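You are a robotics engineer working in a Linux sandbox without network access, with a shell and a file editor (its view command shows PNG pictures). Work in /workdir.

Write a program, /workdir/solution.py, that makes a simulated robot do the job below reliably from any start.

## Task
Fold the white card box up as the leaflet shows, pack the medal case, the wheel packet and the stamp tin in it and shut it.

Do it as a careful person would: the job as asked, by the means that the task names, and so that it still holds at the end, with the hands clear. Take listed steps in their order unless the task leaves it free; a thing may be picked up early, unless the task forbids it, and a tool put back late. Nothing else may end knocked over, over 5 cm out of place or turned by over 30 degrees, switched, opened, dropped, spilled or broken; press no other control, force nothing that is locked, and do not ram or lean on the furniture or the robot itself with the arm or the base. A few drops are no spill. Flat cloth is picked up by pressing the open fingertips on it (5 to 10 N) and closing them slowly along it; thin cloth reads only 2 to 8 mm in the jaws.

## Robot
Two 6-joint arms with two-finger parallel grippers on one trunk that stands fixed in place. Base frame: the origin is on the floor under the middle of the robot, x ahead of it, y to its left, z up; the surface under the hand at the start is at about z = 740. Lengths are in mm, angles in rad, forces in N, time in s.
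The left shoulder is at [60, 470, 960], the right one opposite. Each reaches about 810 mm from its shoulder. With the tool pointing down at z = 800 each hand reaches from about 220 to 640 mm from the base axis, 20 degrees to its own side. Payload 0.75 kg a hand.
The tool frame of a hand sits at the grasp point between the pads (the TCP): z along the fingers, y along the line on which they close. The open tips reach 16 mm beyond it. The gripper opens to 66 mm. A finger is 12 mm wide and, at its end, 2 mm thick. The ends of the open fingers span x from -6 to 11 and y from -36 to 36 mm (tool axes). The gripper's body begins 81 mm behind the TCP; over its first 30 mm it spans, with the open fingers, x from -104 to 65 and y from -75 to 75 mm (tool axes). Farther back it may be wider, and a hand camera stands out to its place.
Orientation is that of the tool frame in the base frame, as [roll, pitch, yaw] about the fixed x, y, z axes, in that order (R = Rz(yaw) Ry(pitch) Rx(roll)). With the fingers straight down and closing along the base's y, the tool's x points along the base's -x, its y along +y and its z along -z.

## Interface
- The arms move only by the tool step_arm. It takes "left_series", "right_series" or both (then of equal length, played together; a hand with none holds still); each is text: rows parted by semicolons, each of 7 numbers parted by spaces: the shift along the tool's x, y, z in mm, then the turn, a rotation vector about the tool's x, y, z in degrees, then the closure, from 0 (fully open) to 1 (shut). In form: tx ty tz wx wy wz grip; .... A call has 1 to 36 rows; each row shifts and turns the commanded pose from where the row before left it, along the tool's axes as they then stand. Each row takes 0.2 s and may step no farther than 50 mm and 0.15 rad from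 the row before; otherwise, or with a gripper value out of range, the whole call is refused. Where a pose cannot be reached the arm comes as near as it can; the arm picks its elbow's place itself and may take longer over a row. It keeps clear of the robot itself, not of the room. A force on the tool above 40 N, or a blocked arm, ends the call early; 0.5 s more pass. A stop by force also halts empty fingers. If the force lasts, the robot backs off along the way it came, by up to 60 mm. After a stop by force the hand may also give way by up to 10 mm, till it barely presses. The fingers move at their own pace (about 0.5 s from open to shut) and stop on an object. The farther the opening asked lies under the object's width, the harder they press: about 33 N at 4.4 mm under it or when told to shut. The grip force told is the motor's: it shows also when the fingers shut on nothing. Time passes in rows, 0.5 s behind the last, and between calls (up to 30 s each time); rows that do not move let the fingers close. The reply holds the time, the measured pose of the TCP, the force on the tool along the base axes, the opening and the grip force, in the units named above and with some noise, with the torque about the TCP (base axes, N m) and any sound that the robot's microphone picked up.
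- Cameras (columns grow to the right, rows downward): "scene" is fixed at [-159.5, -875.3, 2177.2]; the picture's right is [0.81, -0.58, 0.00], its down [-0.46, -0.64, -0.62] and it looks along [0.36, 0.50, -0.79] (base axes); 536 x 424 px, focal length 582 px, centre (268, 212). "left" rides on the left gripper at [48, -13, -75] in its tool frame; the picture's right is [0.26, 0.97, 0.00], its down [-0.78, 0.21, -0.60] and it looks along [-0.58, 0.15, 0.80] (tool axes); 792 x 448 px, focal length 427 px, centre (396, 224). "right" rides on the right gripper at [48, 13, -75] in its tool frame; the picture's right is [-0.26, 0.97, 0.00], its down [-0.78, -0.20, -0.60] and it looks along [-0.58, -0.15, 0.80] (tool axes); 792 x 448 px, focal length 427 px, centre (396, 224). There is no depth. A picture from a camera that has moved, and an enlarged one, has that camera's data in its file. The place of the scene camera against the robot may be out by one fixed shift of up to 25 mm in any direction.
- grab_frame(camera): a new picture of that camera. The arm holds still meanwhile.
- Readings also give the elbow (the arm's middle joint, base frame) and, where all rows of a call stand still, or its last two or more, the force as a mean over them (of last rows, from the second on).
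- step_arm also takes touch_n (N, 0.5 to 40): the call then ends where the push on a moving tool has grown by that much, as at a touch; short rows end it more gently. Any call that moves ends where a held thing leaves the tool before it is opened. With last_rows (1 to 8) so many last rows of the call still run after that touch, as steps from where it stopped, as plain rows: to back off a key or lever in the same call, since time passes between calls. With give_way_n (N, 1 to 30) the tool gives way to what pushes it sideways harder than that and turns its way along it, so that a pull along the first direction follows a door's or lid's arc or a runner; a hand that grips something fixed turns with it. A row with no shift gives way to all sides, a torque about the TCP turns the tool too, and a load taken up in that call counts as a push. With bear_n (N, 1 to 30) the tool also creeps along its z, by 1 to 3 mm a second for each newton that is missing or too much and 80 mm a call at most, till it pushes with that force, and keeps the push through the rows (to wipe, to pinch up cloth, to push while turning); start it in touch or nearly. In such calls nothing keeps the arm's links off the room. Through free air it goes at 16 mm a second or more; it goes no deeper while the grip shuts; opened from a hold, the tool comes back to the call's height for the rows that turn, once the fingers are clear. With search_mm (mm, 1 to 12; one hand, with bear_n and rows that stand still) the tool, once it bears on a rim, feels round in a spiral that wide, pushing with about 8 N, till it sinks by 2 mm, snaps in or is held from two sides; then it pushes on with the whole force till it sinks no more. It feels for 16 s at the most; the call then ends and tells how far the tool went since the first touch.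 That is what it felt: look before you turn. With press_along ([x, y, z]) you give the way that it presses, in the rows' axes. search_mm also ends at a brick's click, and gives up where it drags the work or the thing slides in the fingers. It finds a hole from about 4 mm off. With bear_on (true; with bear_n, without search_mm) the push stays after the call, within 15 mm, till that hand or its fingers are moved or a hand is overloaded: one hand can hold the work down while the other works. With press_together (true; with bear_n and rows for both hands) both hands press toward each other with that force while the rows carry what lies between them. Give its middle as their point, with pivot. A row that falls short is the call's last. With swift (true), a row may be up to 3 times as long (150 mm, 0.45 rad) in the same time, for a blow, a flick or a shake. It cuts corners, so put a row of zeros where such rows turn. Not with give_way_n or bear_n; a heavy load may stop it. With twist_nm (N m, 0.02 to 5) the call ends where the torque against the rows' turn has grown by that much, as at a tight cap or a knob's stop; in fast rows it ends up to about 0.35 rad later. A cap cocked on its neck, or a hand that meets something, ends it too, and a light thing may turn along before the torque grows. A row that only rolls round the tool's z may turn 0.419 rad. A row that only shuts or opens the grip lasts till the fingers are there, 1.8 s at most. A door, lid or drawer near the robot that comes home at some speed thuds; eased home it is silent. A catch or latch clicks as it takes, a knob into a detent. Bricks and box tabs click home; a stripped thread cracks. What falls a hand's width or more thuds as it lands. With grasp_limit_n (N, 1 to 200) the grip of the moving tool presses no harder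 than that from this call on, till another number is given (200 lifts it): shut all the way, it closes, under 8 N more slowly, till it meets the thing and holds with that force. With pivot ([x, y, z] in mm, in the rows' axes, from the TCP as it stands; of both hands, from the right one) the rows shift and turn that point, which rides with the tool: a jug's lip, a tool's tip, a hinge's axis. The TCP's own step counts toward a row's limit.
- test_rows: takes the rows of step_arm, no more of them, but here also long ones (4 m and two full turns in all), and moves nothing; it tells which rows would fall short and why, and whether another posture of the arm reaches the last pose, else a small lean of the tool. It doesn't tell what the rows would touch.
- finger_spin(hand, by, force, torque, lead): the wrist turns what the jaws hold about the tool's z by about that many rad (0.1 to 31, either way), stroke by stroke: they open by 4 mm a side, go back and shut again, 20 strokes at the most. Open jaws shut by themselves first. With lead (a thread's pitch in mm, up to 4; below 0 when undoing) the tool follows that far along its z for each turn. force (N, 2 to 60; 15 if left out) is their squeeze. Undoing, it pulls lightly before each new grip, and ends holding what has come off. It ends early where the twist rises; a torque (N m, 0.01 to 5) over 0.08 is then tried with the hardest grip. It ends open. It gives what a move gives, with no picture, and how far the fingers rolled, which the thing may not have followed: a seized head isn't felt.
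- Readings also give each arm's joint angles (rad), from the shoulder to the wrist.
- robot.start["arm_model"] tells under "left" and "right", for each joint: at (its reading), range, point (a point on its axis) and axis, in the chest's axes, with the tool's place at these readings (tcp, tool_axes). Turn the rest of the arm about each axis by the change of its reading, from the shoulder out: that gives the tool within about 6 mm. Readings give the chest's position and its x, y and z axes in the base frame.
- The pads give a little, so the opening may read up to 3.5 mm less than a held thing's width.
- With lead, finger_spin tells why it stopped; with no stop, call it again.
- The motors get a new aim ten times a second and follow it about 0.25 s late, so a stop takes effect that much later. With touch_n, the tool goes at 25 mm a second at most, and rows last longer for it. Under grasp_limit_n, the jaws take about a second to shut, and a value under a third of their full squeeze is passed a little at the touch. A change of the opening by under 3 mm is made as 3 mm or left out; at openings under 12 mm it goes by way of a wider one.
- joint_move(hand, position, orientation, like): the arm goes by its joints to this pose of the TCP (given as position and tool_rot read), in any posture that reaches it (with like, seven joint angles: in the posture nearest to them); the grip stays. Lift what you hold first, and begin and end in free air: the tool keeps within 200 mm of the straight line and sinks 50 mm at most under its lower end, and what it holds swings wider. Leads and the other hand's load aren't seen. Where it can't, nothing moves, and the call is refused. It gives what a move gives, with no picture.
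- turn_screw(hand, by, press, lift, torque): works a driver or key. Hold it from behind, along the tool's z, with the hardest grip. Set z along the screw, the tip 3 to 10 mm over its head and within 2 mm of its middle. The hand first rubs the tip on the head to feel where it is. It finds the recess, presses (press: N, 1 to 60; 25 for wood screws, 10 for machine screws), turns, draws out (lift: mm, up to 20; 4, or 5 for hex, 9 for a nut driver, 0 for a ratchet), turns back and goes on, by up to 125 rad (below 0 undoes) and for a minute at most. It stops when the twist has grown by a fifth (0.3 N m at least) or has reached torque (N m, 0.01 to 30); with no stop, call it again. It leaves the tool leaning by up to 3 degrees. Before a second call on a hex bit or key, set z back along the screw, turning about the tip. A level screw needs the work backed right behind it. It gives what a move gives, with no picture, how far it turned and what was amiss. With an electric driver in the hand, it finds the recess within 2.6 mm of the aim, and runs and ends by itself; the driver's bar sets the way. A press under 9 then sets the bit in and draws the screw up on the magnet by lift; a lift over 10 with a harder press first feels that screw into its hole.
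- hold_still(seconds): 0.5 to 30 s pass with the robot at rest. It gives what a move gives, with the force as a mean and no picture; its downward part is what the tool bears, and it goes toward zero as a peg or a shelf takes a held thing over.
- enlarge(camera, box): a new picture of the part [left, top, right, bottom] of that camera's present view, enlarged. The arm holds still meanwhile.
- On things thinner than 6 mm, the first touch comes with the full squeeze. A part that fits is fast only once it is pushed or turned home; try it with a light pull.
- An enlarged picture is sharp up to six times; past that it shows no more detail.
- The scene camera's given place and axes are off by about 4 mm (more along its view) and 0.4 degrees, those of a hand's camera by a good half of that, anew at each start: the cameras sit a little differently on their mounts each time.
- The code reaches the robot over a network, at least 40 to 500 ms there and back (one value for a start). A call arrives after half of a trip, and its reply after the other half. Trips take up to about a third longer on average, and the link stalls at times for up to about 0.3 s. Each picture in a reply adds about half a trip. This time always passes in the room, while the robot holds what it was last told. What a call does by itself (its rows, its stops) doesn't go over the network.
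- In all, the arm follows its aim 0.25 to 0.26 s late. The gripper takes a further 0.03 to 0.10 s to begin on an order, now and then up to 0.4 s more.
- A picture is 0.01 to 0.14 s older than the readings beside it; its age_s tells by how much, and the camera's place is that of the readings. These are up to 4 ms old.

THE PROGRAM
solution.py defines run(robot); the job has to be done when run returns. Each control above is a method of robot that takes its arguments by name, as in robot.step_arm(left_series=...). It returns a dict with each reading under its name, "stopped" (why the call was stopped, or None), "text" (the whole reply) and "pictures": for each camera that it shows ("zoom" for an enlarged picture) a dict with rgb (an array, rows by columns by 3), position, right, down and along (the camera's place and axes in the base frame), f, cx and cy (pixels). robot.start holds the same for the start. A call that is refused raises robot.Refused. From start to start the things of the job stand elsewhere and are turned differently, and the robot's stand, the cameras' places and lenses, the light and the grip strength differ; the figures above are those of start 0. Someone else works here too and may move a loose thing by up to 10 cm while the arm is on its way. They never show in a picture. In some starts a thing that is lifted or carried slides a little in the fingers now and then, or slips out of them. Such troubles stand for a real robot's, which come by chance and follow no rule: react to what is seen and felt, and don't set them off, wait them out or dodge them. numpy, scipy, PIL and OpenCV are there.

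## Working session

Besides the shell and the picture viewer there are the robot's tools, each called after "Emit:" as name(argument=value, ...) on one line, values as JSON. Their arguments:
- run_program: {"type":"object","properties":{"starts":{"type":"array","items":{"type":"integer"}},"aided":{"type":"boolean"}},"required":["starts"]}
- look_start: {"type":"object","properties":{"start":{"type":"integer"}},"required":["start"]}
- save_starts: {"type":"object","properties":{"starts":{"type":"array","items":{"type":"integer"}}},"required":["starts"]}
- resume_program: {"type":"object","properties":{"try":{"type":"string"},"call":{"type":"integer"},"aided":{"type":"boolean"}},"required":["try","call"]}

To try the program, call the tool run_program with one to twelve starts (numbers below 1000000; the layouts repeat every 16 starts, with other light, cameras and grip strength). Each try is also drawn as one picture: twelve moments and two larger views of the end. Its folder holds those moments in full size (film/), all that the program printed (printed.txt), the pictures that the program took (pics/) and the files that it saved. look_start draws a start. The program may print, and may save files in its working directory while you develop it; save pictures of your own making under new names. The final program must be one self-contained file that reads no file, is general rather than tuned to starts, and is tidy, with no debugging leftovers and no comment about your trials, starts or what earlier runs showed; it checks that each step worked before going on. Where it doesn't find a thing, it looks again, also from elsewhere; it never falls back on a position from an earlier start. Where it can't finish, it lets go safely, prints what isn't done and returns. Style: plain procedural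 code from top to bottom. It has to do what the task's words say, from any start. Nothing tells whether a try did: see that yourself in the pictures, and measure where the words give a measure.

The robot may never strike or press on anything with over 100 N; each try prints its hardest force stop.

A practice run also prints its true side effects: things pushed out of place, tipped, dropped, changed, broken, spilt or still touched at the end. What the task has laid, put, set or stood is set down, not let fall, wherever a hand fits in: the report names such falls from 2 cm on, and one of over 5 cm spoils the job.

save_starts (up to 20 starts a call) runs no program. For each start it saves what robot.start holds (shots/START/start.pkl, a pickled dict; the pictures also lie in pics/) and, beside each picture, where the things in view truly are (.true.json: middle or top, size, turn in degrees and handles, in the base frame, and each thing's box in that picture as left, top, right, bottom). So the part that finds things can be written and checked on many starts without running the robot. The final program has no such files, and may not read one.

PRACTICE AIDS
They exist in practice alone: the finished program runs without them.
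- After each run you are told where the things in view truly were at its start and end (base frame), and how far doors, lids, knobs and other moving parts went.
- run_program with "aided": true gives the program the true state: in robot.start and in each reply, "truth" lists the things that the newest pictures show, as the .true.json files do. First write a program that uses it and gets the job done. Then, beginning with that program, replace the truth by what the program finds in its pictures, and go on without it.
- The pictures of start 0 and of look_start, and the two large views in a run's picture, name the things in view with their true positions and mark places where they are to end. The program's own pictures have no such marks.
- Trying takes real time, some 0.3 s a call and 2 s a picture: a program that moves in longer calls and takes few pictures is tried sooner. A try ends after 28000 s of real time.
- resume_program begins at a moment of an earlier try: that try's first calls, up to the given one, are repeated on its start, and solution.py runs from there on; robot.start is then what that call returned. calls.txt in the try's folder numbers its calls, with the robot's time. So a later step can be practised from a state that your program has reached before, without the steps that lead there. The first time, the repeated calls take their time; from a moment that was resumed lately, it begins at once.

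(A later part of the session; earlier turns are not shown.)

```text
truly, at the start (base frame, mm): white card box middle [419.0, -78.0, 741.0], turned -4.0 degrees; medal case middle [338.0, -354.0, 750.0], turned -72.0 degrees; white card box inside top [420.0, -76.0, 743.0], turned -4.0 degrees; wheel packet middle [406.0, 296.0, 750.0], turned -54.0 degrees; stamp tin middle [500.0, -464.0, 749.0], turned -7.0 degrees; white card box inner wall middle [409.0, -238.0, 741.0], turned to 0.0 degrees (shut 90.0, open 0.0); white card box wall top middle [410.0, -211.0, 741.0], turned to -0.0 degrees (shut 90.0, open 0.0); white card box front wall middle [412.0, -184.0, 741.0], turned to -0.0 degrees (shut 90.0, open 0.0); white card box left front ear middle [302.0, -178.0, 741.0], turned to -0.0 degrees (shut 90.0, open 0.0); white card box left back ear middle [317.0, 34.0, 741.0], turned to 0.0 degrees (shut 90.0, open 0.0); white card box right front ear middle [522.0, -193.0, 741.0], turned to -0.0 degrees (shut 90.0, open 0.0); white card box left lid wing middle [334.0, 138.0, 741.0], turned to 0.0 degrees (shut 90.0, open 0.0); white card box left side middle [309.0, -71.0, 741.0], turned to 0.0 degrees (shut 90.0, open 0.0); white card box back wall middle [427.0, 27.0, 741.0], turned to -0.0 degrees (shut 90.0, open 0.0); white card box lid middle [434.0, 128.0, 741.0], turned to -0.0 degrees (shut 90.0, open 0.0); white card box right side middle [530.0, -86.0, 741.0], turned to 0.0 degrees (shut 90.0, open 0.0)
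truly, at the end (base frame, mm): white card box middle [409.0, -20.0, 741.0], turned 2.0 degrees; medal case middle [449.0, -39.0, 753.0], turned 2.0 degrees; white card box inside top [409.0, -18.0, 743.0], turned 2.0 degrees; wheel packet middle [382.0, 12.0, 753.0], turned 2.0 degrees; white card box wall top middle [412.0, -98.0, 790.0], turned to 82.1 degrees (shut 90.0, open 0.0); white card box left front ear middle [354.0, -100.0, 766.0], turned to 89.6 degrees (shut 90.0, open 0.0); white card box front wall middle [412.0, -101.0, 766.0], turned to 89.5 degrees (shut 90.0, open 0.0); white card box inner wall middle [412.0, -94.0, 767.0], turned to 97.0 degrees (shut 90.0, open 0.0); white card box lid flap middle [412.0, -90.0, 763.0], turned to 84.7 degrees (shut 90.0, open 0.0)
truly, parts that move: white card box inner wall turns from 90 (shut) to 0 (open) degrees: 0 at the start, -1.8 to 111.7 on the way, 97 at the end; white card box wall top turns from 90 (shut) to 0 (open) degrees: -0 at the start, -2.3 to 115.2 on the way, 82.1 at the end; white card box front wall turns from 90 (shut) to 0 (open) degrees: -0 at the start, -5.4 to 91.6 on the way, 89.5 at the end; white card box left front ear turns from 90 (shut) to 0 (open) degrees: -0 at the start, -1.8 to 156.2 on the way, 89.6 at the end; white card box left back ear turns from 90 (shut) to 0 (open) degrees: 0 at the start, -5.3 to 155.5 on the way, 89.6 at the end; white card box right front ear turns from 90 (shut) to 0 (open) degrees: -0 at the start, -1.2 to 158.4 on the way, 89.6 at the end; white card box left lid wing turns from 90 (shut) to 0 (open) degrees: 0 at the start, 0 to 156.7 on the way, 93 at the end; white card box left side turns from 90 (shut) to 0 (open) degrees: 0 at the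 start, 0 to 92 on the way, 89.7 at the end
Trying to put the medal case aside: stopped in row 8 (right hand): the held thing left the tool; the commanded pose is now the measured one.

start 103: the program ran to its end; ended at 2249 s after 619 calls; force stops 0; side effects: none; picture: runs/089_start103/film.png
truly, at the start (base frame, mm): white card box middle [413.0, -3.0, 741.0], turned -165.0 degrees; medal case middle [308.0, -363.0, 750.0], turned -111.0 degrees; white card box inside top [413.0, -5.0, 743.0], turned -165.0 degrees; wheel packet middle [431.0, 272.0, 750.0], turned -121.0 degrees; stamp tin middle [405.0, -373.0, 749.0], turned -21.0 degrees; white card box front wall middle [386.0, 99.0, 741.0], turned to -0.0 degrees (shut 90.0, open 0.0); white card box wall top middle [379.0, 126.0, 741.0], turned to -0.0 degrees (shut 90.0, open 0.0); white card box right front ear middle [279.0, 73.0, 741.0], turned to -0.0 degrees (shut 90.0, open 0.0); white card box inner wall middle [372.0, 152.0, 741.0], turned to 0.0 degrees (shut 90.0, open 0.0); white card box right side middle [306.0, -31.0, 741.0], turned to 0.0 degrees (shut 90.0, open 0.0); white card box left front ear middle [492.0, 129.0, 741.0], turned to -0.0 degrees (shut 90.0, open 0.0); white card box right lid wing middle [370.0, -231.0, 741.0], turned to 0.0 degrees (shut 90.0, open 0.0); white card box left side middle [520.0, 26.0, 741.0], turned to 0.0 degrees (shut 90.0, open 0.0); white card box right back ear middle [333.0, -133.0, 741.0], turned to 0.0 degrees (shut 90.0, open 0.0); white card box lid middle [466.0, -202.0, 741.0], turned to 0.0 degrees (shut 90.0, open 0.0); white card box back wall middle [440.0, -105.0, 741.0], turned to -0.0 degrees (shut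 90.0, open 0.0)
truly, at the end (base frame, mm): white card box middle [375.0, -48.0, 741.0], turned -169.0 degrees; medal case middle [421.0, -67.0, 753.0], turned 12.0 degrees; white card box inside top [375.0, -50.0, 743.0], turned -169.0 degrees; wheel packet middle [350.0, -25.0, 753.0], turned 11.0 degrees; stamp tin middle [345.0, -86.0, 752.0], turned 11.0 degrees; white card box right back ear middle [331.0, -136.0, 766.0], turned to 89.6 degrees (shut 90.0, open 0.0); white card box back wall middle [390.0, -129.0, 766.0], turned to 87.5 degrees (shut 90.0, open 0.0); white card box left back ear middle [448.0, -114.0, 766.0], turned to 89.6 degrees (shut 90.0, open 0.0)
truly, parts that move: white card box front wall turns from 90 (shut) to 0 (open) degrees: -0 at the start, -5.3 to 91.7 on the way, 89.4 at the end; white card box wall top turns from 90 (shut) to 0 (open) degrees: -0 at the start, -2.2 to 113.2 on the way, 82.9 at the end; white card box right front ear turns from 90 (shut) to 0 (open) degrees: -0 at the start, -1.5 to 157.3 on the way, 89.6 at the end; white card box inner wall turns from 90 (shut) to 0 (open) degrees: 0 at the start, -1.8 to 110.5 on the way, 96.2 at the end; white card box right side turns from 90 (shut) to 0 (open) degrees: 0 at the start, 0 to 137.7 on the way, 89.7 at the end; white card box left front ear turns from 90 (shut) to 0 (open) degrees: -0 at the start, -1.3 to 159.6 on the way, 89.6 at the end; white card box right lid wing turns from 90 (shut) to 0 (open) degrees: 0 at the start, 0 to 150.3 on the way, 89.7 at the end; white card box left side turns from 90 (shut) to 0 (open) degrees: 0 at the start, 0 to 92 on the way, 89.7 at the end
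Trying to put the stamp tin aside: stopped in row 24 (right hand): the held thing left the tool; the commanded pose is now the measured one.

start 104: the program ran to its end; ended at 2564 s after 680 calls; force stops 0; side effects: none; picture: runs/089_start104/film.png
truly, at the start (base frame, mm): white card box middle [486.0, 73.0, 741.0], turned -24.0 degrees; medal case middle [356.0, -184.0, 750.0], turned 7.0 degrees; white card box inside top [487.0, 75.0, 743.0], turned -24.0 degrees; wheel packet middle [602.0, 519.0, 750.0], turned -13.0 degrees; stamp tin middle [310.0, -88.0, 749.0], turned 178.0 degrees; white card box inner wall middle [422.0, -73.0, 741.0], turned to 0.0 degrees (shut 90.0, open 0.0); white card box wall top middle [433.0, -49.0, 741.0], turned to -0.0 degrees (shut 90.0, open 0.0); white card box left front ear middle [342.0, 19.0, 741.0], turned to -0.0 degrees (shut 90.0, open 0.0); white card box front wall middle [444.0, -24.0, 741.0], turned to -0.0 degrees (shut 90.0, open 0.0); white card box left back ear middle [427.0, 214.0, 741.0], turned to 0.0 degrees (shut 90.0, open 0.0); white card box left side middle [385.0, 118.0, 741.0], turned to 0.0 degrees (shut 90.0, open 0.0); white card box left lid wing middle [478.0, 305.0, 741.0], turned to 0.0 degrees (shut 90.0, open 0.0); white card box back wall middle [529.0, 170.0, 741.0], turned to -0.0 degrees (shut 90.0, open 0.0); white card box right front ear middle [544.0, -70.0, 741.0], turned to -0.0 degrees (shut 90.0, open 0.0); white card box lid middle [569.0, 262.0, 741.0], turned to 0.0 degrees (shut 90.0, open 0.0); white card box right side middle [588.0, 29.0, 741.0], turned to 0.0 degrees (shut 90.0, open 0.0)
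truly, at the end (base frame, mm): white card box middle [377.0, 51.0, 741.0], turned -10.0 degrees; medal case middle [416.0, 24.0, 753.0], turned 81.0 degrees; white card box inside top [377.0, 52.0, 743.0], turned -10.0 degrees; wheel packet middle [362.0, 92.0, 753.0], turned -9.0 degrees; stamp tin middle [344.0, 31.0, 752.0], turned -10.0 degrees; white card box left back ear middle [332.0, 138.0, 766.0], turned to 89.6 degrees (shut 90.0, open 0.0); white card box back wall middle [391.0, 132.0, 766.0], turned to 87.5 degrees (shut 90.0, open 0.0); white card box right back ear middle [449.0, 117.0, 766.0], turned to 89.6 degrees (shut 90.0, open 0.0)
truly, parts that move: white card box inner wall turns from 90 (shut) to 0 (open) degrees: 0 at the start, -2.8 to 109.8 on the way, 97.5 at the end; white card box wall top turns from 90 (shut) to 0 (open) degrees: -0 at the start, -3.4 to 110 on the way, 81.6 at the end; white card box left front ear turns from 90 (shut) to 0 (open) degrees: -0 at the start, -1.8 to 160.3 on the way, 89.6 at the end; white card box front wall turns from 90 (shut) to 0 (open) degrees: -0 at the start, -7 to 91.8 on the way, 89.5 at the end; white card box left back ear turns from 90 (shut) to 0 (open) degrees: 0 at the start, -4.6 to 159.4 on the way, 89.6 at the end; white card box left side turns from 90 (shut) to 0 (open) degrees: 0 at the start, 0 to 92 on the way, 89.7 at the end; white card box left lid wing turns from 90 (shut) to 0 (open) degrees: 0 at the start, -0.1 to 153.9 on the way, 91.5 at the end; white card box back wall turns from 90 (shut) to 0 (open) degrees: -0 at the start, -3.7 to 90.7 on the way, 87.5 at the end

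start 105: the program ran to its end; ended at 2404 s after 682 calls; force stops 0; side effects: none; picture: runs/089_start105/film.png
truly, at the start (base frame, mm): white card box middle [392.0, 58.0, 741.0], turned -157.0 degrees; medal case middle [289.0, -206.0, 750.0], turned -75.0 degrees; white card box inside top [393.0, 57.0, 743.0], turned -157.0 degrees; wheel packet middle [321.0, 336.0, 750.0], turned 149.0 degrees; stamp tin middle [478.0, -373.0, 749.0], turned -79.0 degrees; white card box front wall middle [351.0, 156.0, 741.0], turned to -0.0 degrees (shut 90.0, open 0.0); white card box wall top middle [340.0, 181.0, 741.0], turned to -0.0 degrees (shut 90.0, open 0.0); white card box right back ear middle [332.0, -82.0, 741.0], turned to 0.0 degrees (shut 90.0, open 0.0); white card box right lid wing middle [382.0, -174.0, 741.0], turned to 0.0 degrees (shut 90.0, open 0.0); white card box inner wall middle [329.0, 206.0, 741.0], turned to 0.0 degrees (shut 90.0, open 0.0); white card box right front ear middle [248.0, 114.0, 741.0], turned to -0.0 degrees (shut 90.0, open 0.0); white card box right side middle [290.0, 15.0, 741.0], turned to 0.0 degrees (shut 90.0, open 0.0); white card box left front ear middle [451.0, 201.0, 741.0], turned to -0.0 degrees (shut 90.0, open 0.0); white card box back wall middle [434.0, -39.0, 741.0], turned to -0.0 degrees (shut 90.0, open 0.0); white card box lid middle [473.0, -131.0, 741.0], turned to 0.0 degrees (shut 90.0, open 0.0); white card box left side middle [494.0, 102.0, 741.0], turned to 0.0 degrees (shut 90.0, open 0.0)
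truly, at the end (base frame, mm): white card box middle [376.0, -39.0, 741.0], turned -170.0 degrees; medal case middle [422.0, -53.0, 753.0], turned -83.0 degrees; white card box inside top [376.0, -40.0, 743.0], turned -170.0 degrees; white card box right back ear middle [331.0, -126.0, 766.0], turned to 89.6 degrees (shut 90.0, open 0.0); white card box back wall middle [390.0, -120.0, 766.0], turned to 87.5 degrees (shut 90.0, open 0.0); white card box left back ear middle [448.0, -105.0, 766.0], turned to 89.6 degrees (shut 90.0, open 0.0)
truly, parts that move: white card box front wall turns from 90 (shut) to 0 (open) degrees: -0 at the start, -5.6 to 91.9 on the way, 89.4 at the end; white card box wall top turns from 90 (shut) to 0 (open) degrees: -0 at the start, -2.2 to 119.8 on the way, 82.7 at the end; white card box right back ear turns from 90 (shut) to 0 (open) degrees: 0 at the start, -4.7 to 157.3 on the way, 89.6 at the end; white card box right lid wing turns from 90 (shut) to 0 (open) degrees: 0 at the start, 0 to 157.6 on the way, 93.8 at the end; white card box inner wall turns from 90 (shut) to 0 (open) degrees: 0 at the start, -1.8 to 108.3 on the way, 96.3 at the end; white card box right front ear turns from 90 (shut) to 0 (open) degrees: -0 at the start, -1.2 to 156.7 on the way, 89.6 at the end; white card box right side turns from 90 (shut) to 0 (open) degrees: 0 at the start, 0 to 137.7 on the way, 89.7 at the end; white card box left front ear turns from 90 (shut) to 0 (open) degrees: -0 at the start, -1.8 to 157.1 on the way, 89.6 at the end

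start 106: the program ran to its end; ended at 2363 s after 666 calls; force stops 0; side effects: none; picture: runs/089_start106/film.png
truly, at the start (base frame, mm): white card box middle [337.0, -177.0, 741.0], turned 9.0 degrees; medal case middle [289.0, -449.0, 750.0], turned 124.0 degrees; white card box inside top [337.0, -175.0, 743.0], turned 9.0 degrees; wheel packet middle [391.0, 255.0, 750.0], turned -37.0 degrees; stamp tin middle [468.0, -453.0, 749.0], turned 127.0 degrees; white card box inner wall middle [363.0, -335.0, 741.0], turned to 0.0 degrees (shut 90.0, open 0.0); white card box lid middle [304.0, 27.0, 741.0], turned to 0.0 degrees (shut 90.0, open 0.0); white card box back wall middle [320.0, -73.0, 741.0], turned to -0.0 degrees (shut 90.0, open 0.0); white card box wall top middle [359.0, -308.0, 741.0], turned to -0.0 degrees (shut 90.0, open 0.0); white card box left lid wing middle [205.0, 14.0, 741.0], turned to 0.0 degrees (shut 90.0, open 0.0); white card box left back ear middle [211.0, -91.0, 741.0], turned to 0.0 degrees (shut 90.0, open 0.0); white card box front wall middle [354.0, -281.0, 741.0], turned to -0.0 degrees (shut 90.0, open 0.0); white card box right lid wing middle [403.0, 46.0, 741.0], turned to 0.0 degrees (shut 90.0, open 0.0); white card box lid flap middle [289.0, 121.0, 741.0], turned to 0.0 degrees (shut 90.0, open 0.0); white card box left front ear middle [245.0, -301.0, 741.0], turned to -0.0 degrees (shut 90.0, open 0.0); white card box right back ear middle [429.0, -55.0, 741.0], turned to 0.0 degrees (shut 90.0, open 0.0)
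truly, at the end (base frame, mm): white card box middle [359.0, 40.0, 741.0], turned -11.0 degrees; medal case middle [396.0, 15.0, 753.0], turned -100.0 degrees; white card box inside top [360.0, 42.0, 743.0], turned -11.0 degrees; wheel packet middle [343.0, 86.0, 753.0], turned -11.0 degrees; stamp tin middle [320.0, 23.0, 752.0], turned 170.0 degrees; white card box left back ear middle [315.0, 128.0, 766.0], turned to 89.6 degrees (shut 90.0, open 0.0); white card box back wall middle [375.0, 122.0, 766.0], turned to 87.5 degrees (shut 90.0, open 0.0); white card box right back ear middle [433.0, 106.0, 766.0], turned to 89.6 degrees (shut 90.0, open 0.0); white card box lid middle [361.0, 47.0, 786.0], turned to 94.9 degrees (shut 90.0, open 0.0); white card box left lid wing middle [280.0, 60.0, 768.0], turned to 92.0 degrees (shut 90.0, open 0.0)
truly, parts that move: white card box inner wall turns from 90 (shut) to 0 (open) degrees: 0 at the start, -3.1 to 117.8 on the way, 97.4 at the end; white card box lid turns from 90 (shut) to 0 (open) degrees: 0 at the start, 0 to 94.9 on the way, 94.9 at the end; white card box back wall turns from 90 (shut) to 0 (open) degrees: -0 at the start, -3.7 to 90.7 on the way, 87.5 at the end; white card box wall top turns from 90 (shut) to 0 (open) degrees: -0 at the start, -3.8 to 113 on the way, 81.6 at the end; white card box left lid wing turns from 90 (shut) to 0 (open) degrees: 0 at the start, 0 to 154.7 on the way, 92 at the end; white card box left back ear turns from 90 (shut) to 0 (open) degrees: 0 at the start, -5.2 to 160.7 on the way, 89.6 at the end; white card box front wall turns from 90 (shut) to 0 (open) degrees: -0 at the start, -7 to 91.7 on the way, 89.5 at the end; white card box right lid wing turns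 from 90 (shut) to 0 (open) degrees: 0 at the start, 0 to 149.6 on the way, 89.1 at the end

start 107: the program ran to its end; ended at 2498 s after 676 calls; force stops 0; side effects: none; picture: runs/089_start107/film.png
truly, at the start (base frame, mm): white card box middle [351.0, -140.0, 741.0], turned -17.0 degrees; medal case middle [337.0, -452.0, 750.0], turned 166.0 degrees; white card box inside top [352.0, -138.0, 743.0], turned -17.0 degrees; wheel packet middle [502.0, 256.0, 750.0], turned 18.0 degrees; stamp tin middle [608.0, -363.0, 749.0], turned -2.0 degrees; white card box right front ear middle [426.0, -274.0, 741.0], turned to -0.0 degrees (shut 90.0, open 0.0); white card box left back ear middle [276.0, -7.0, 741.0], turned to 0.0 degrees (shut 90.0, open 0.0); white card box left lid wing middle [316.0, 90.0, 741.0], turned to 0.0 degrees (shut 90.0, open 0.0); white card box inner wall middle [305.0, -293.0, 741.0], turned to 0.0 degrees (shut 90.0, open 0.0); white card box wall top middle [313.0, -267.0, 741.0], turned to -0.0 degrees (shut 90.0, open 0.0); white card box back wall middle [382.0, -38.0, 741.0], turned to -0.0 degrees (shut 90.0, open 0.0); white card box lid middle [411.0, 58.0, 741.0], turned to 0.0 degrees (shut 90.0, open 0.0); white card box front wall middle [321.0, -241.0, 741.0], turned to -0.0 degrees (shut 90.0, open 0.0); white card box left side middle [245.0, -108.0, 741.0], turned to 0.0 degrees (shut 90.0, open 0.0); white card box right side middle [457.0, -172.0, 741.0], turned to 0.0 degrees (shut 90.0, open 0.0); white card box lid flap middle [439.0, 150.0, 741.0], turned to 0.0 degrees (shut 90.0, open 0.0)
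truly, at the end (base frame, mm): white card box middle [359.0, 48.0, 741.0], turned -12.0 degrees; medal case middle [394.0, 23.0, 753.0], turned -13.0 degrees; white card box inside top [360.0, 50.0, 743.0], turned -12.0 degrees; stamp tin middle [323.0, 32.0, 752.0], turned -12.0 degrees; white card box left back ear middle [317.0, 137.0, 766.0], turned to 89.7 degrees (shut 90.0, open 0.0); white card box back wall middle [376.0, 129.0, 766.0], turned to 87.5 degrees (shut 90.0, open 0.0); white card box left lid wing middle [281.0, 70.0, 768.0], turned to 91.7 degrees (shut 90.0, open 0.0); white card box lid middle [361.0, 55.0, 786.0], turned to 94.9 degrees (shut 90.0, open 0.0)
truly, parts that move: white card box right front ear turns from 90 (shut) to 0 (open) degrees: -0 at the start, -1.7 to 155.3 on the way, 89.6 at the end; white card box left back ear turns from 90 (shut) to 0 (open) degrees: 0 at the start, -5.4 to 155.8 on the way, 89.7 at the end; white card box left lid wing turns from 90 (shut) to 0 (open) degrees: 0 at the start, -0.1 to 154.5 on the way, 91.7 at the end; white card box inner wall turns from 90 (shut) to 0 (open) degrees: 0 at the start, -1.9 to 114.6 on the way, 97.1 at the end; white card box wall top turns from 90 (shut) to 0 (open) degrees: -0 at the start, -2.3 to 111.7 on the way, 82 at the end; white card box back wall turns from 90 (shut) to 0 (open) degrees: -0 at the start, -4.8 to 90.6 on the way, 87.5 at the end; white card box lid turns from 90 (shut) to 0 (open) degrees: 0 at the start, 0 to 94.9 on the way, 94.9 at the end; white card box front wall turns from 90 (shut) to 0 (open) degrees: -0 at the start, -5.7 to 91.6 on the way, 89.5 at the end
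Trying to pack the medal case: stopped in row 11 (right hand): the held thing left the tool; the commanded pose is now the measured one.
```

View /workdir/runs/089_start99/film.png

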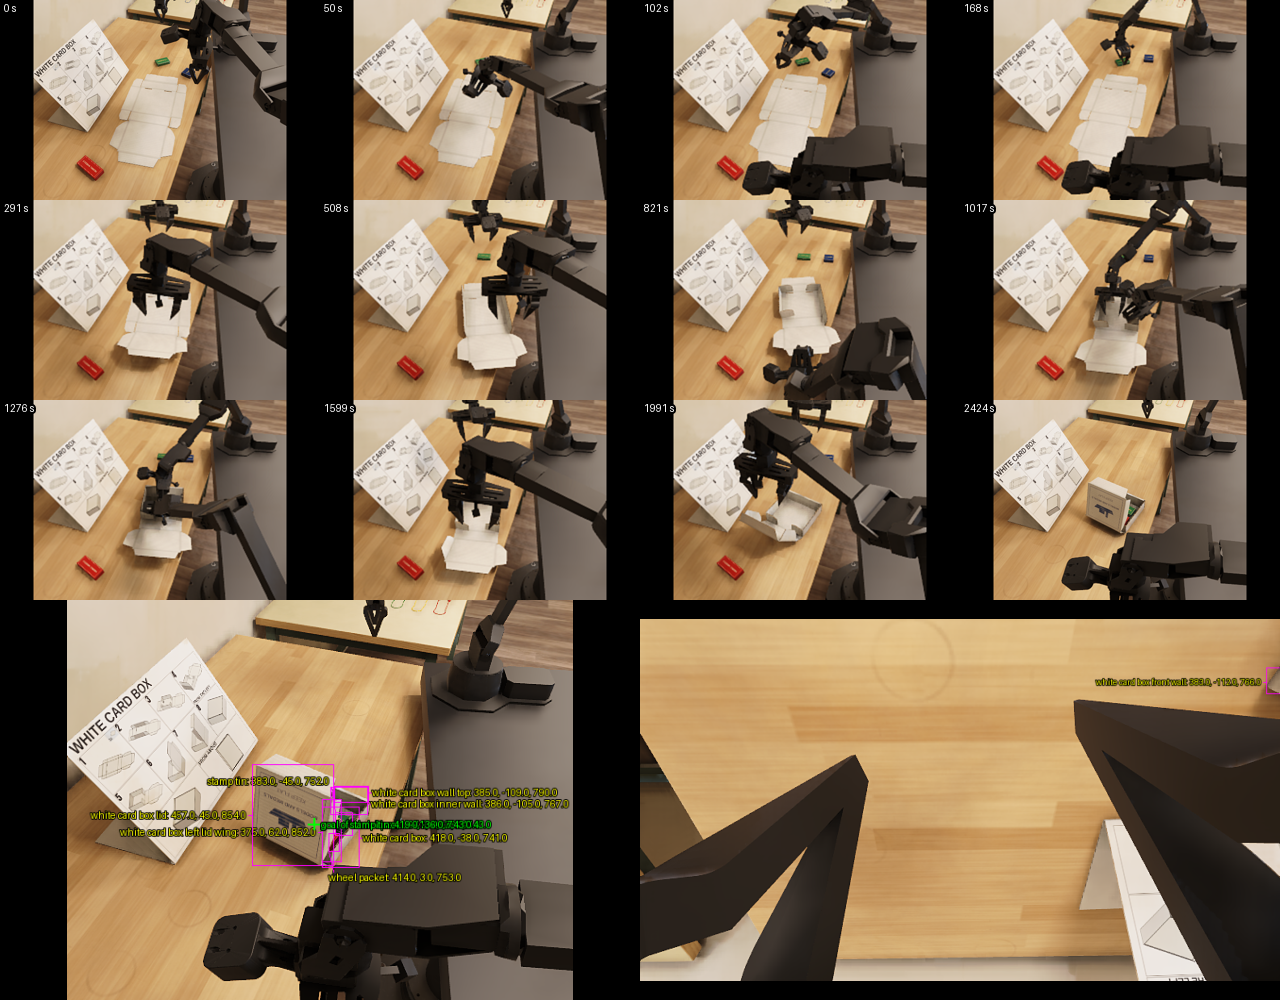

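```bash
cd /workdir/runs/089_start99 && ls . film && ls pics | tail -40 && tail -150 calls.txt | cut -c1-110 | awk '{print $1,$2,$4,$5}' | paste - - - - | cut -c1-200
```

```text
.:
calls.txt
film
film.png
pics
printed.txt
solution.py

film:
00_0s.png
01_50s.png
02_102s.png
03_168s.png
04_291s.png
05_508s.png
06_821s.png
07_1017s.png
08_1276s.png
09_1599s.png
10_1991s.png
11_2424s.png
684_right.json
684_right.png
690_right.json
690_right.png
694_left.json
694_left.png
695_right.json
695_right.png
699_left.json
699_left.png
706_left.json
706_left.png
712_left.json
712_left.png
716_left.json
716_left.png
717_right.json
717_right.png
722_right.json
722_right.png
729_right.json
729_right.png
735_right.json
735_right.png
739_left.json
739_left.png
740_right.json
740_right.png
761_left.json
761_left.png
762_right.json
762_right.png
782_left.json
782_left.png
783_right.json
783_right.png
804_left.json
804_left.png
805_right.json
805_right.png
592 1916.7 step_arm 	593 1919.7 step_arm 	594 1922.0 step_arm 	595 1927.2 step_arm 
596 1929.0 step_arm 	597 1931.0 step_arm 	598 1931.9 step_arm 	599 1939.7 step_arm 
600 1944.5 step_arm 	601 1970.0 hold_still 	602 1975.6 step_arm 	603 1976.5 step_arm 
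604 1979.1 step_arm 	605 1983.5 step_arm 	606 1987.7 step_arm 	607 1990.6 step_arm 
608 1991.7 hold_still 	609 1991.7 grab_frame 	610 1991.8 grab_frame 	611 2000.2 step_arm 
612 2003.3 step_arm 	613 2005.7 step_arm 	614 2005.8 grab_frame 	615 2008.4 step_arm 
616 2009.8 step_arm 	617 2011.3 hold_still 	618 2012.6 step_arm 	619 2020.4 step_arm 
620 2023.8 step_arm 	621 2023.8 grab_frame 	622 2024.7 step_arm 	623 2027.2 step_arm 
624 2028.6 step_arm 	625 2030.3 step_arm 	626 2032.9 step_arm 	627 2032.9 grab_frame 
628 2037.4 step_arm 	629 2041.0 step_arm 	630 2042.0 hold_still 	631 2042.0 grab_frame 
632 2042.2 grab_frame 	633 2049.0 step_arm 	634 2052.8 step_arm 	635 2055.1 step_arm 
636 2055.2 grab_frame 	637 2057.8 step_arm 	638 2059.6 step_arm 	639 2061.2 hold_still 
640 2062.4 step_arm 	641 2070.2 step_arm 	642 2072.6 step_arm 	643 2072.6 grab_frame 
644 2073.5 step_arm 	645 2076.1 step_arm 	646 2077.4 step_arm 	647 2078.7 step_arm 
648 2081.3 step_arm 	649 2081.3 grab_frame 	650 2085.4 step_arm 	651 2088.9 step_arm 
652 2090.0 hold_still 	653 2090.1 grab_frame 	654 2090.2 grab_frame 	655 2097.6 step_arm 
656 2101.3 step_arm 	657 2103.5 step_arm 	658 2103.6 grab_frame 	659 2106.2 step_arm 
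660 2107.8 step_arm 	661 2109.3 hold_still 	662 2111.0 step_arm 	663 2118.8 step_arm 
664 2122.2 step_arm 	665 2122.4 grab_frame 	666 2123.3 step_arm 	667 2125.9 step_arm 
668 2127.2 step_arm 	669 2129.0 step_arm 	670 2131.6 step_arm 	671 2131.7 grab_frame 
672 2136.3 step_arm 	673 2139.5 step_arm 	674 2140.6 hold_still 	675 2140.6 grab_frame 
676 2140.7 grab_frame 	677 2151.0 step_arm 	678 2153.2 step_arm 	679 2154.1 step_arm 
680 2159.3 step_arm 	681 2163.3 step_arm 	682 2167.7 step_arm 	683 2170.4 step_arm 
684 2172.8 step_arm 	685 2175.4 step_arm 	686 2176.4 step_arm 	687 2179.6 step_arm 
688 2180.9 step_arm 	689 2183.5 step_arm 	690 2184.8 step_arm 	691 2205.3 hold_still 
692 2212.1 step_arm 	693 2216.9 step_arm 	694 2222.1 step_arm 	695 2223.1 hold_still 
696 2223.2 grab_frame 	697 2223.3 grab_frame 	698 2243.8 step_arm 	699 2245.9 step_arm 
700 2246.9 step_arm 	701 2251.7 step_arm 	702 2255.3 step_arm 	703 2257.8 step_arm 
704 2261.2 step_arm 	705 2263.6 step_arm 	706 2266.1 step_arm 	707 2267.1 step_arm 
708 2270.3 step_arm 	709 2271.4 step_arm 	710 2274.0 step_arm 	711 2275.2 step_arm 
712 2295.7 hold_still 	713 2302.5 step_arm 	714 2306.8 step_arm 	715 2312.0 step_arm 
716 2313.1 hold_still 	717 2313.1 grab_frame 	718 2313.2 grab_frame 	719 2333.9 step_arm 
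720 2336.1 step_arm 	721 2337.0 step_arm 	722 2341.4 step_arm 	723 2345.1 step_arm 
724 2347.5 step_arm 	725 2349.8 step_arm 	726 2352.0 step_arm 	727 2354.7 step_arm 
728 2355.7 step_arm 	729 2358.8 step_arm 	730 2360.0 step_arm 	731 2362.6 step_arm 
732 2363.7 step_arm 	733 2384.3 hold_still 	734 2391.1 step_arm 	735 2395.2 step_arm 
736 2400.4 step_arm 	737 2401.5 hold_still 	738 2401.5 grab_frame 	739 2401.6 grab_frame 
740 2420.8 step_arm 	741 2424.3 step_arm 		
```

```bash
cd /workdir/runs/089_start99/pics && python3 - <<'E'
import cv2,numpy as np
r=[np.hstack([cv2.imread('%d_left.png'%a),cv2.imread('%d_right.png'%(a+1))]) for a in (739,761,804)]
cv2.imwrite('/tmp/a.png',np.vstack(r))
E
```

```text
(no output)
```

View /tmp/a.png

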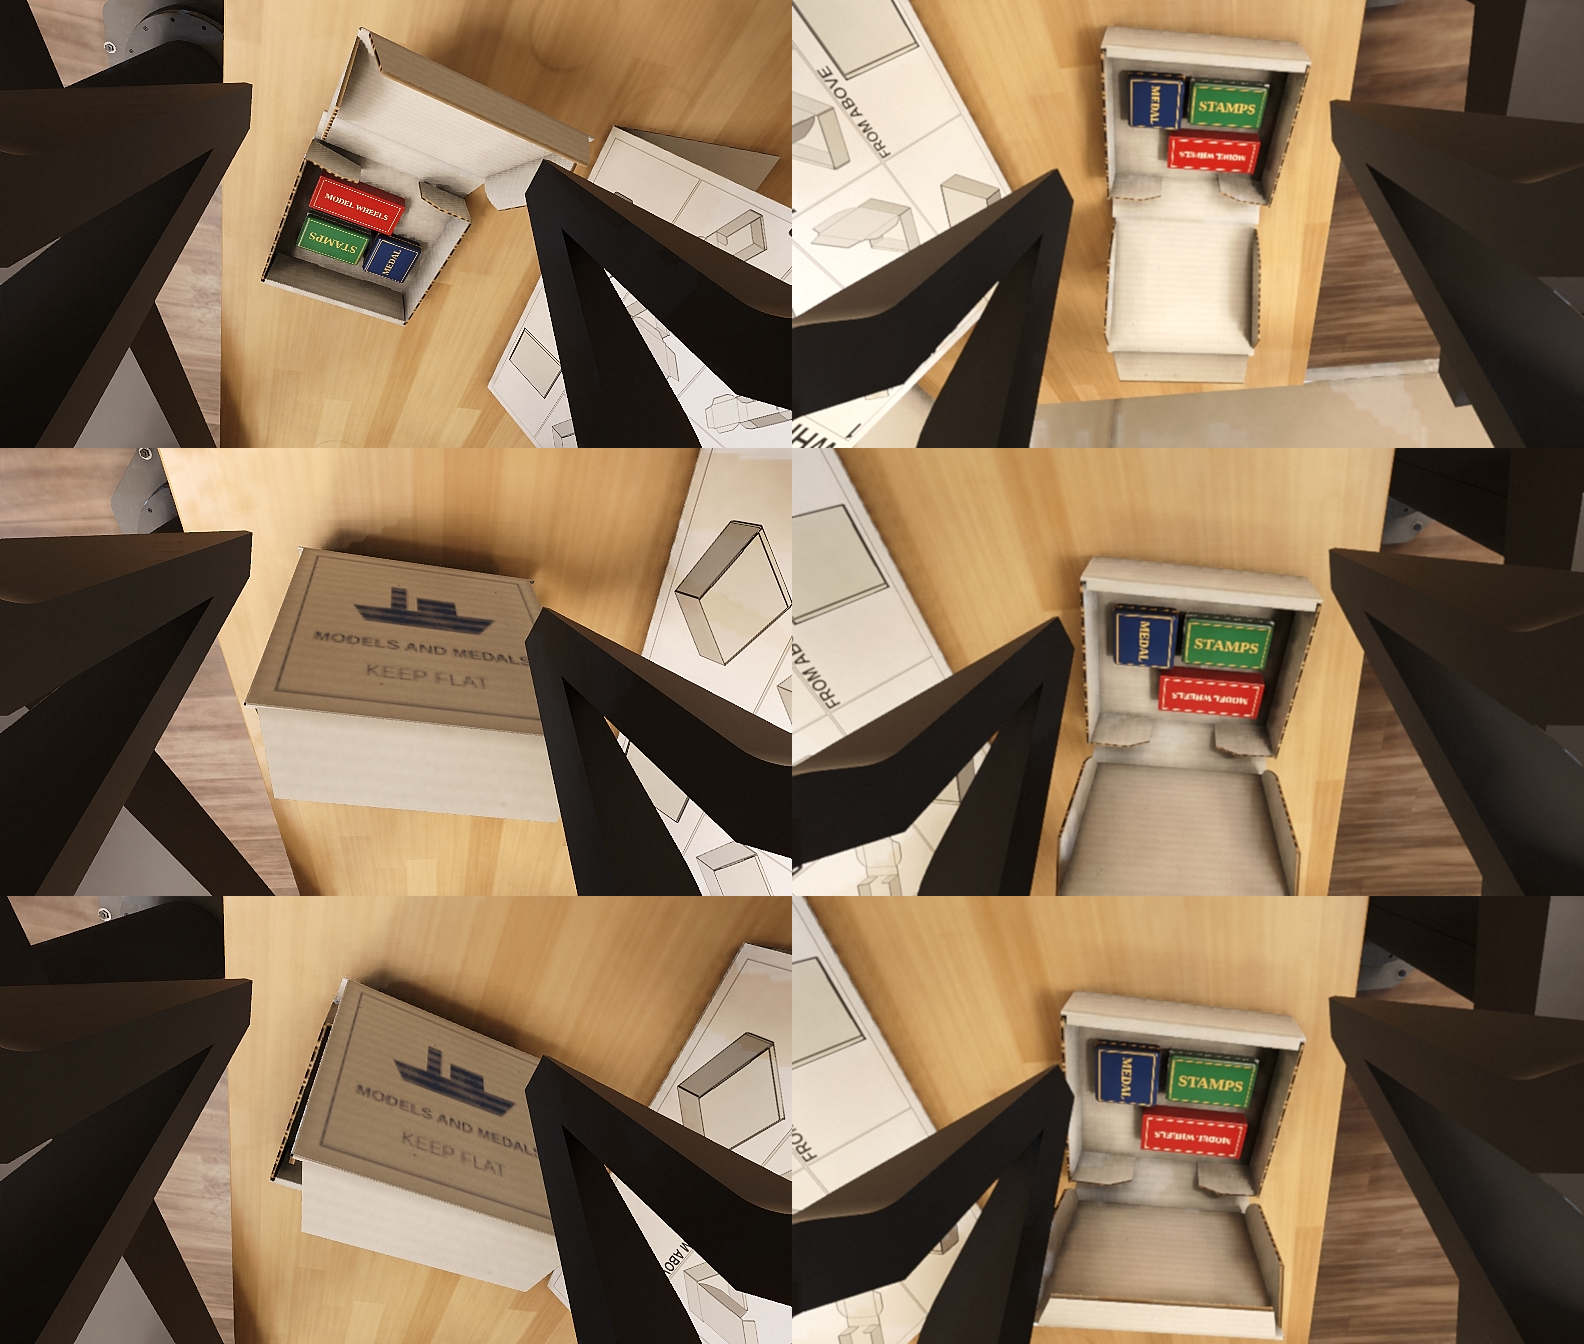

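```bash
cd /workdir/tool && ./mk.py && echo built
```

```text
built
```

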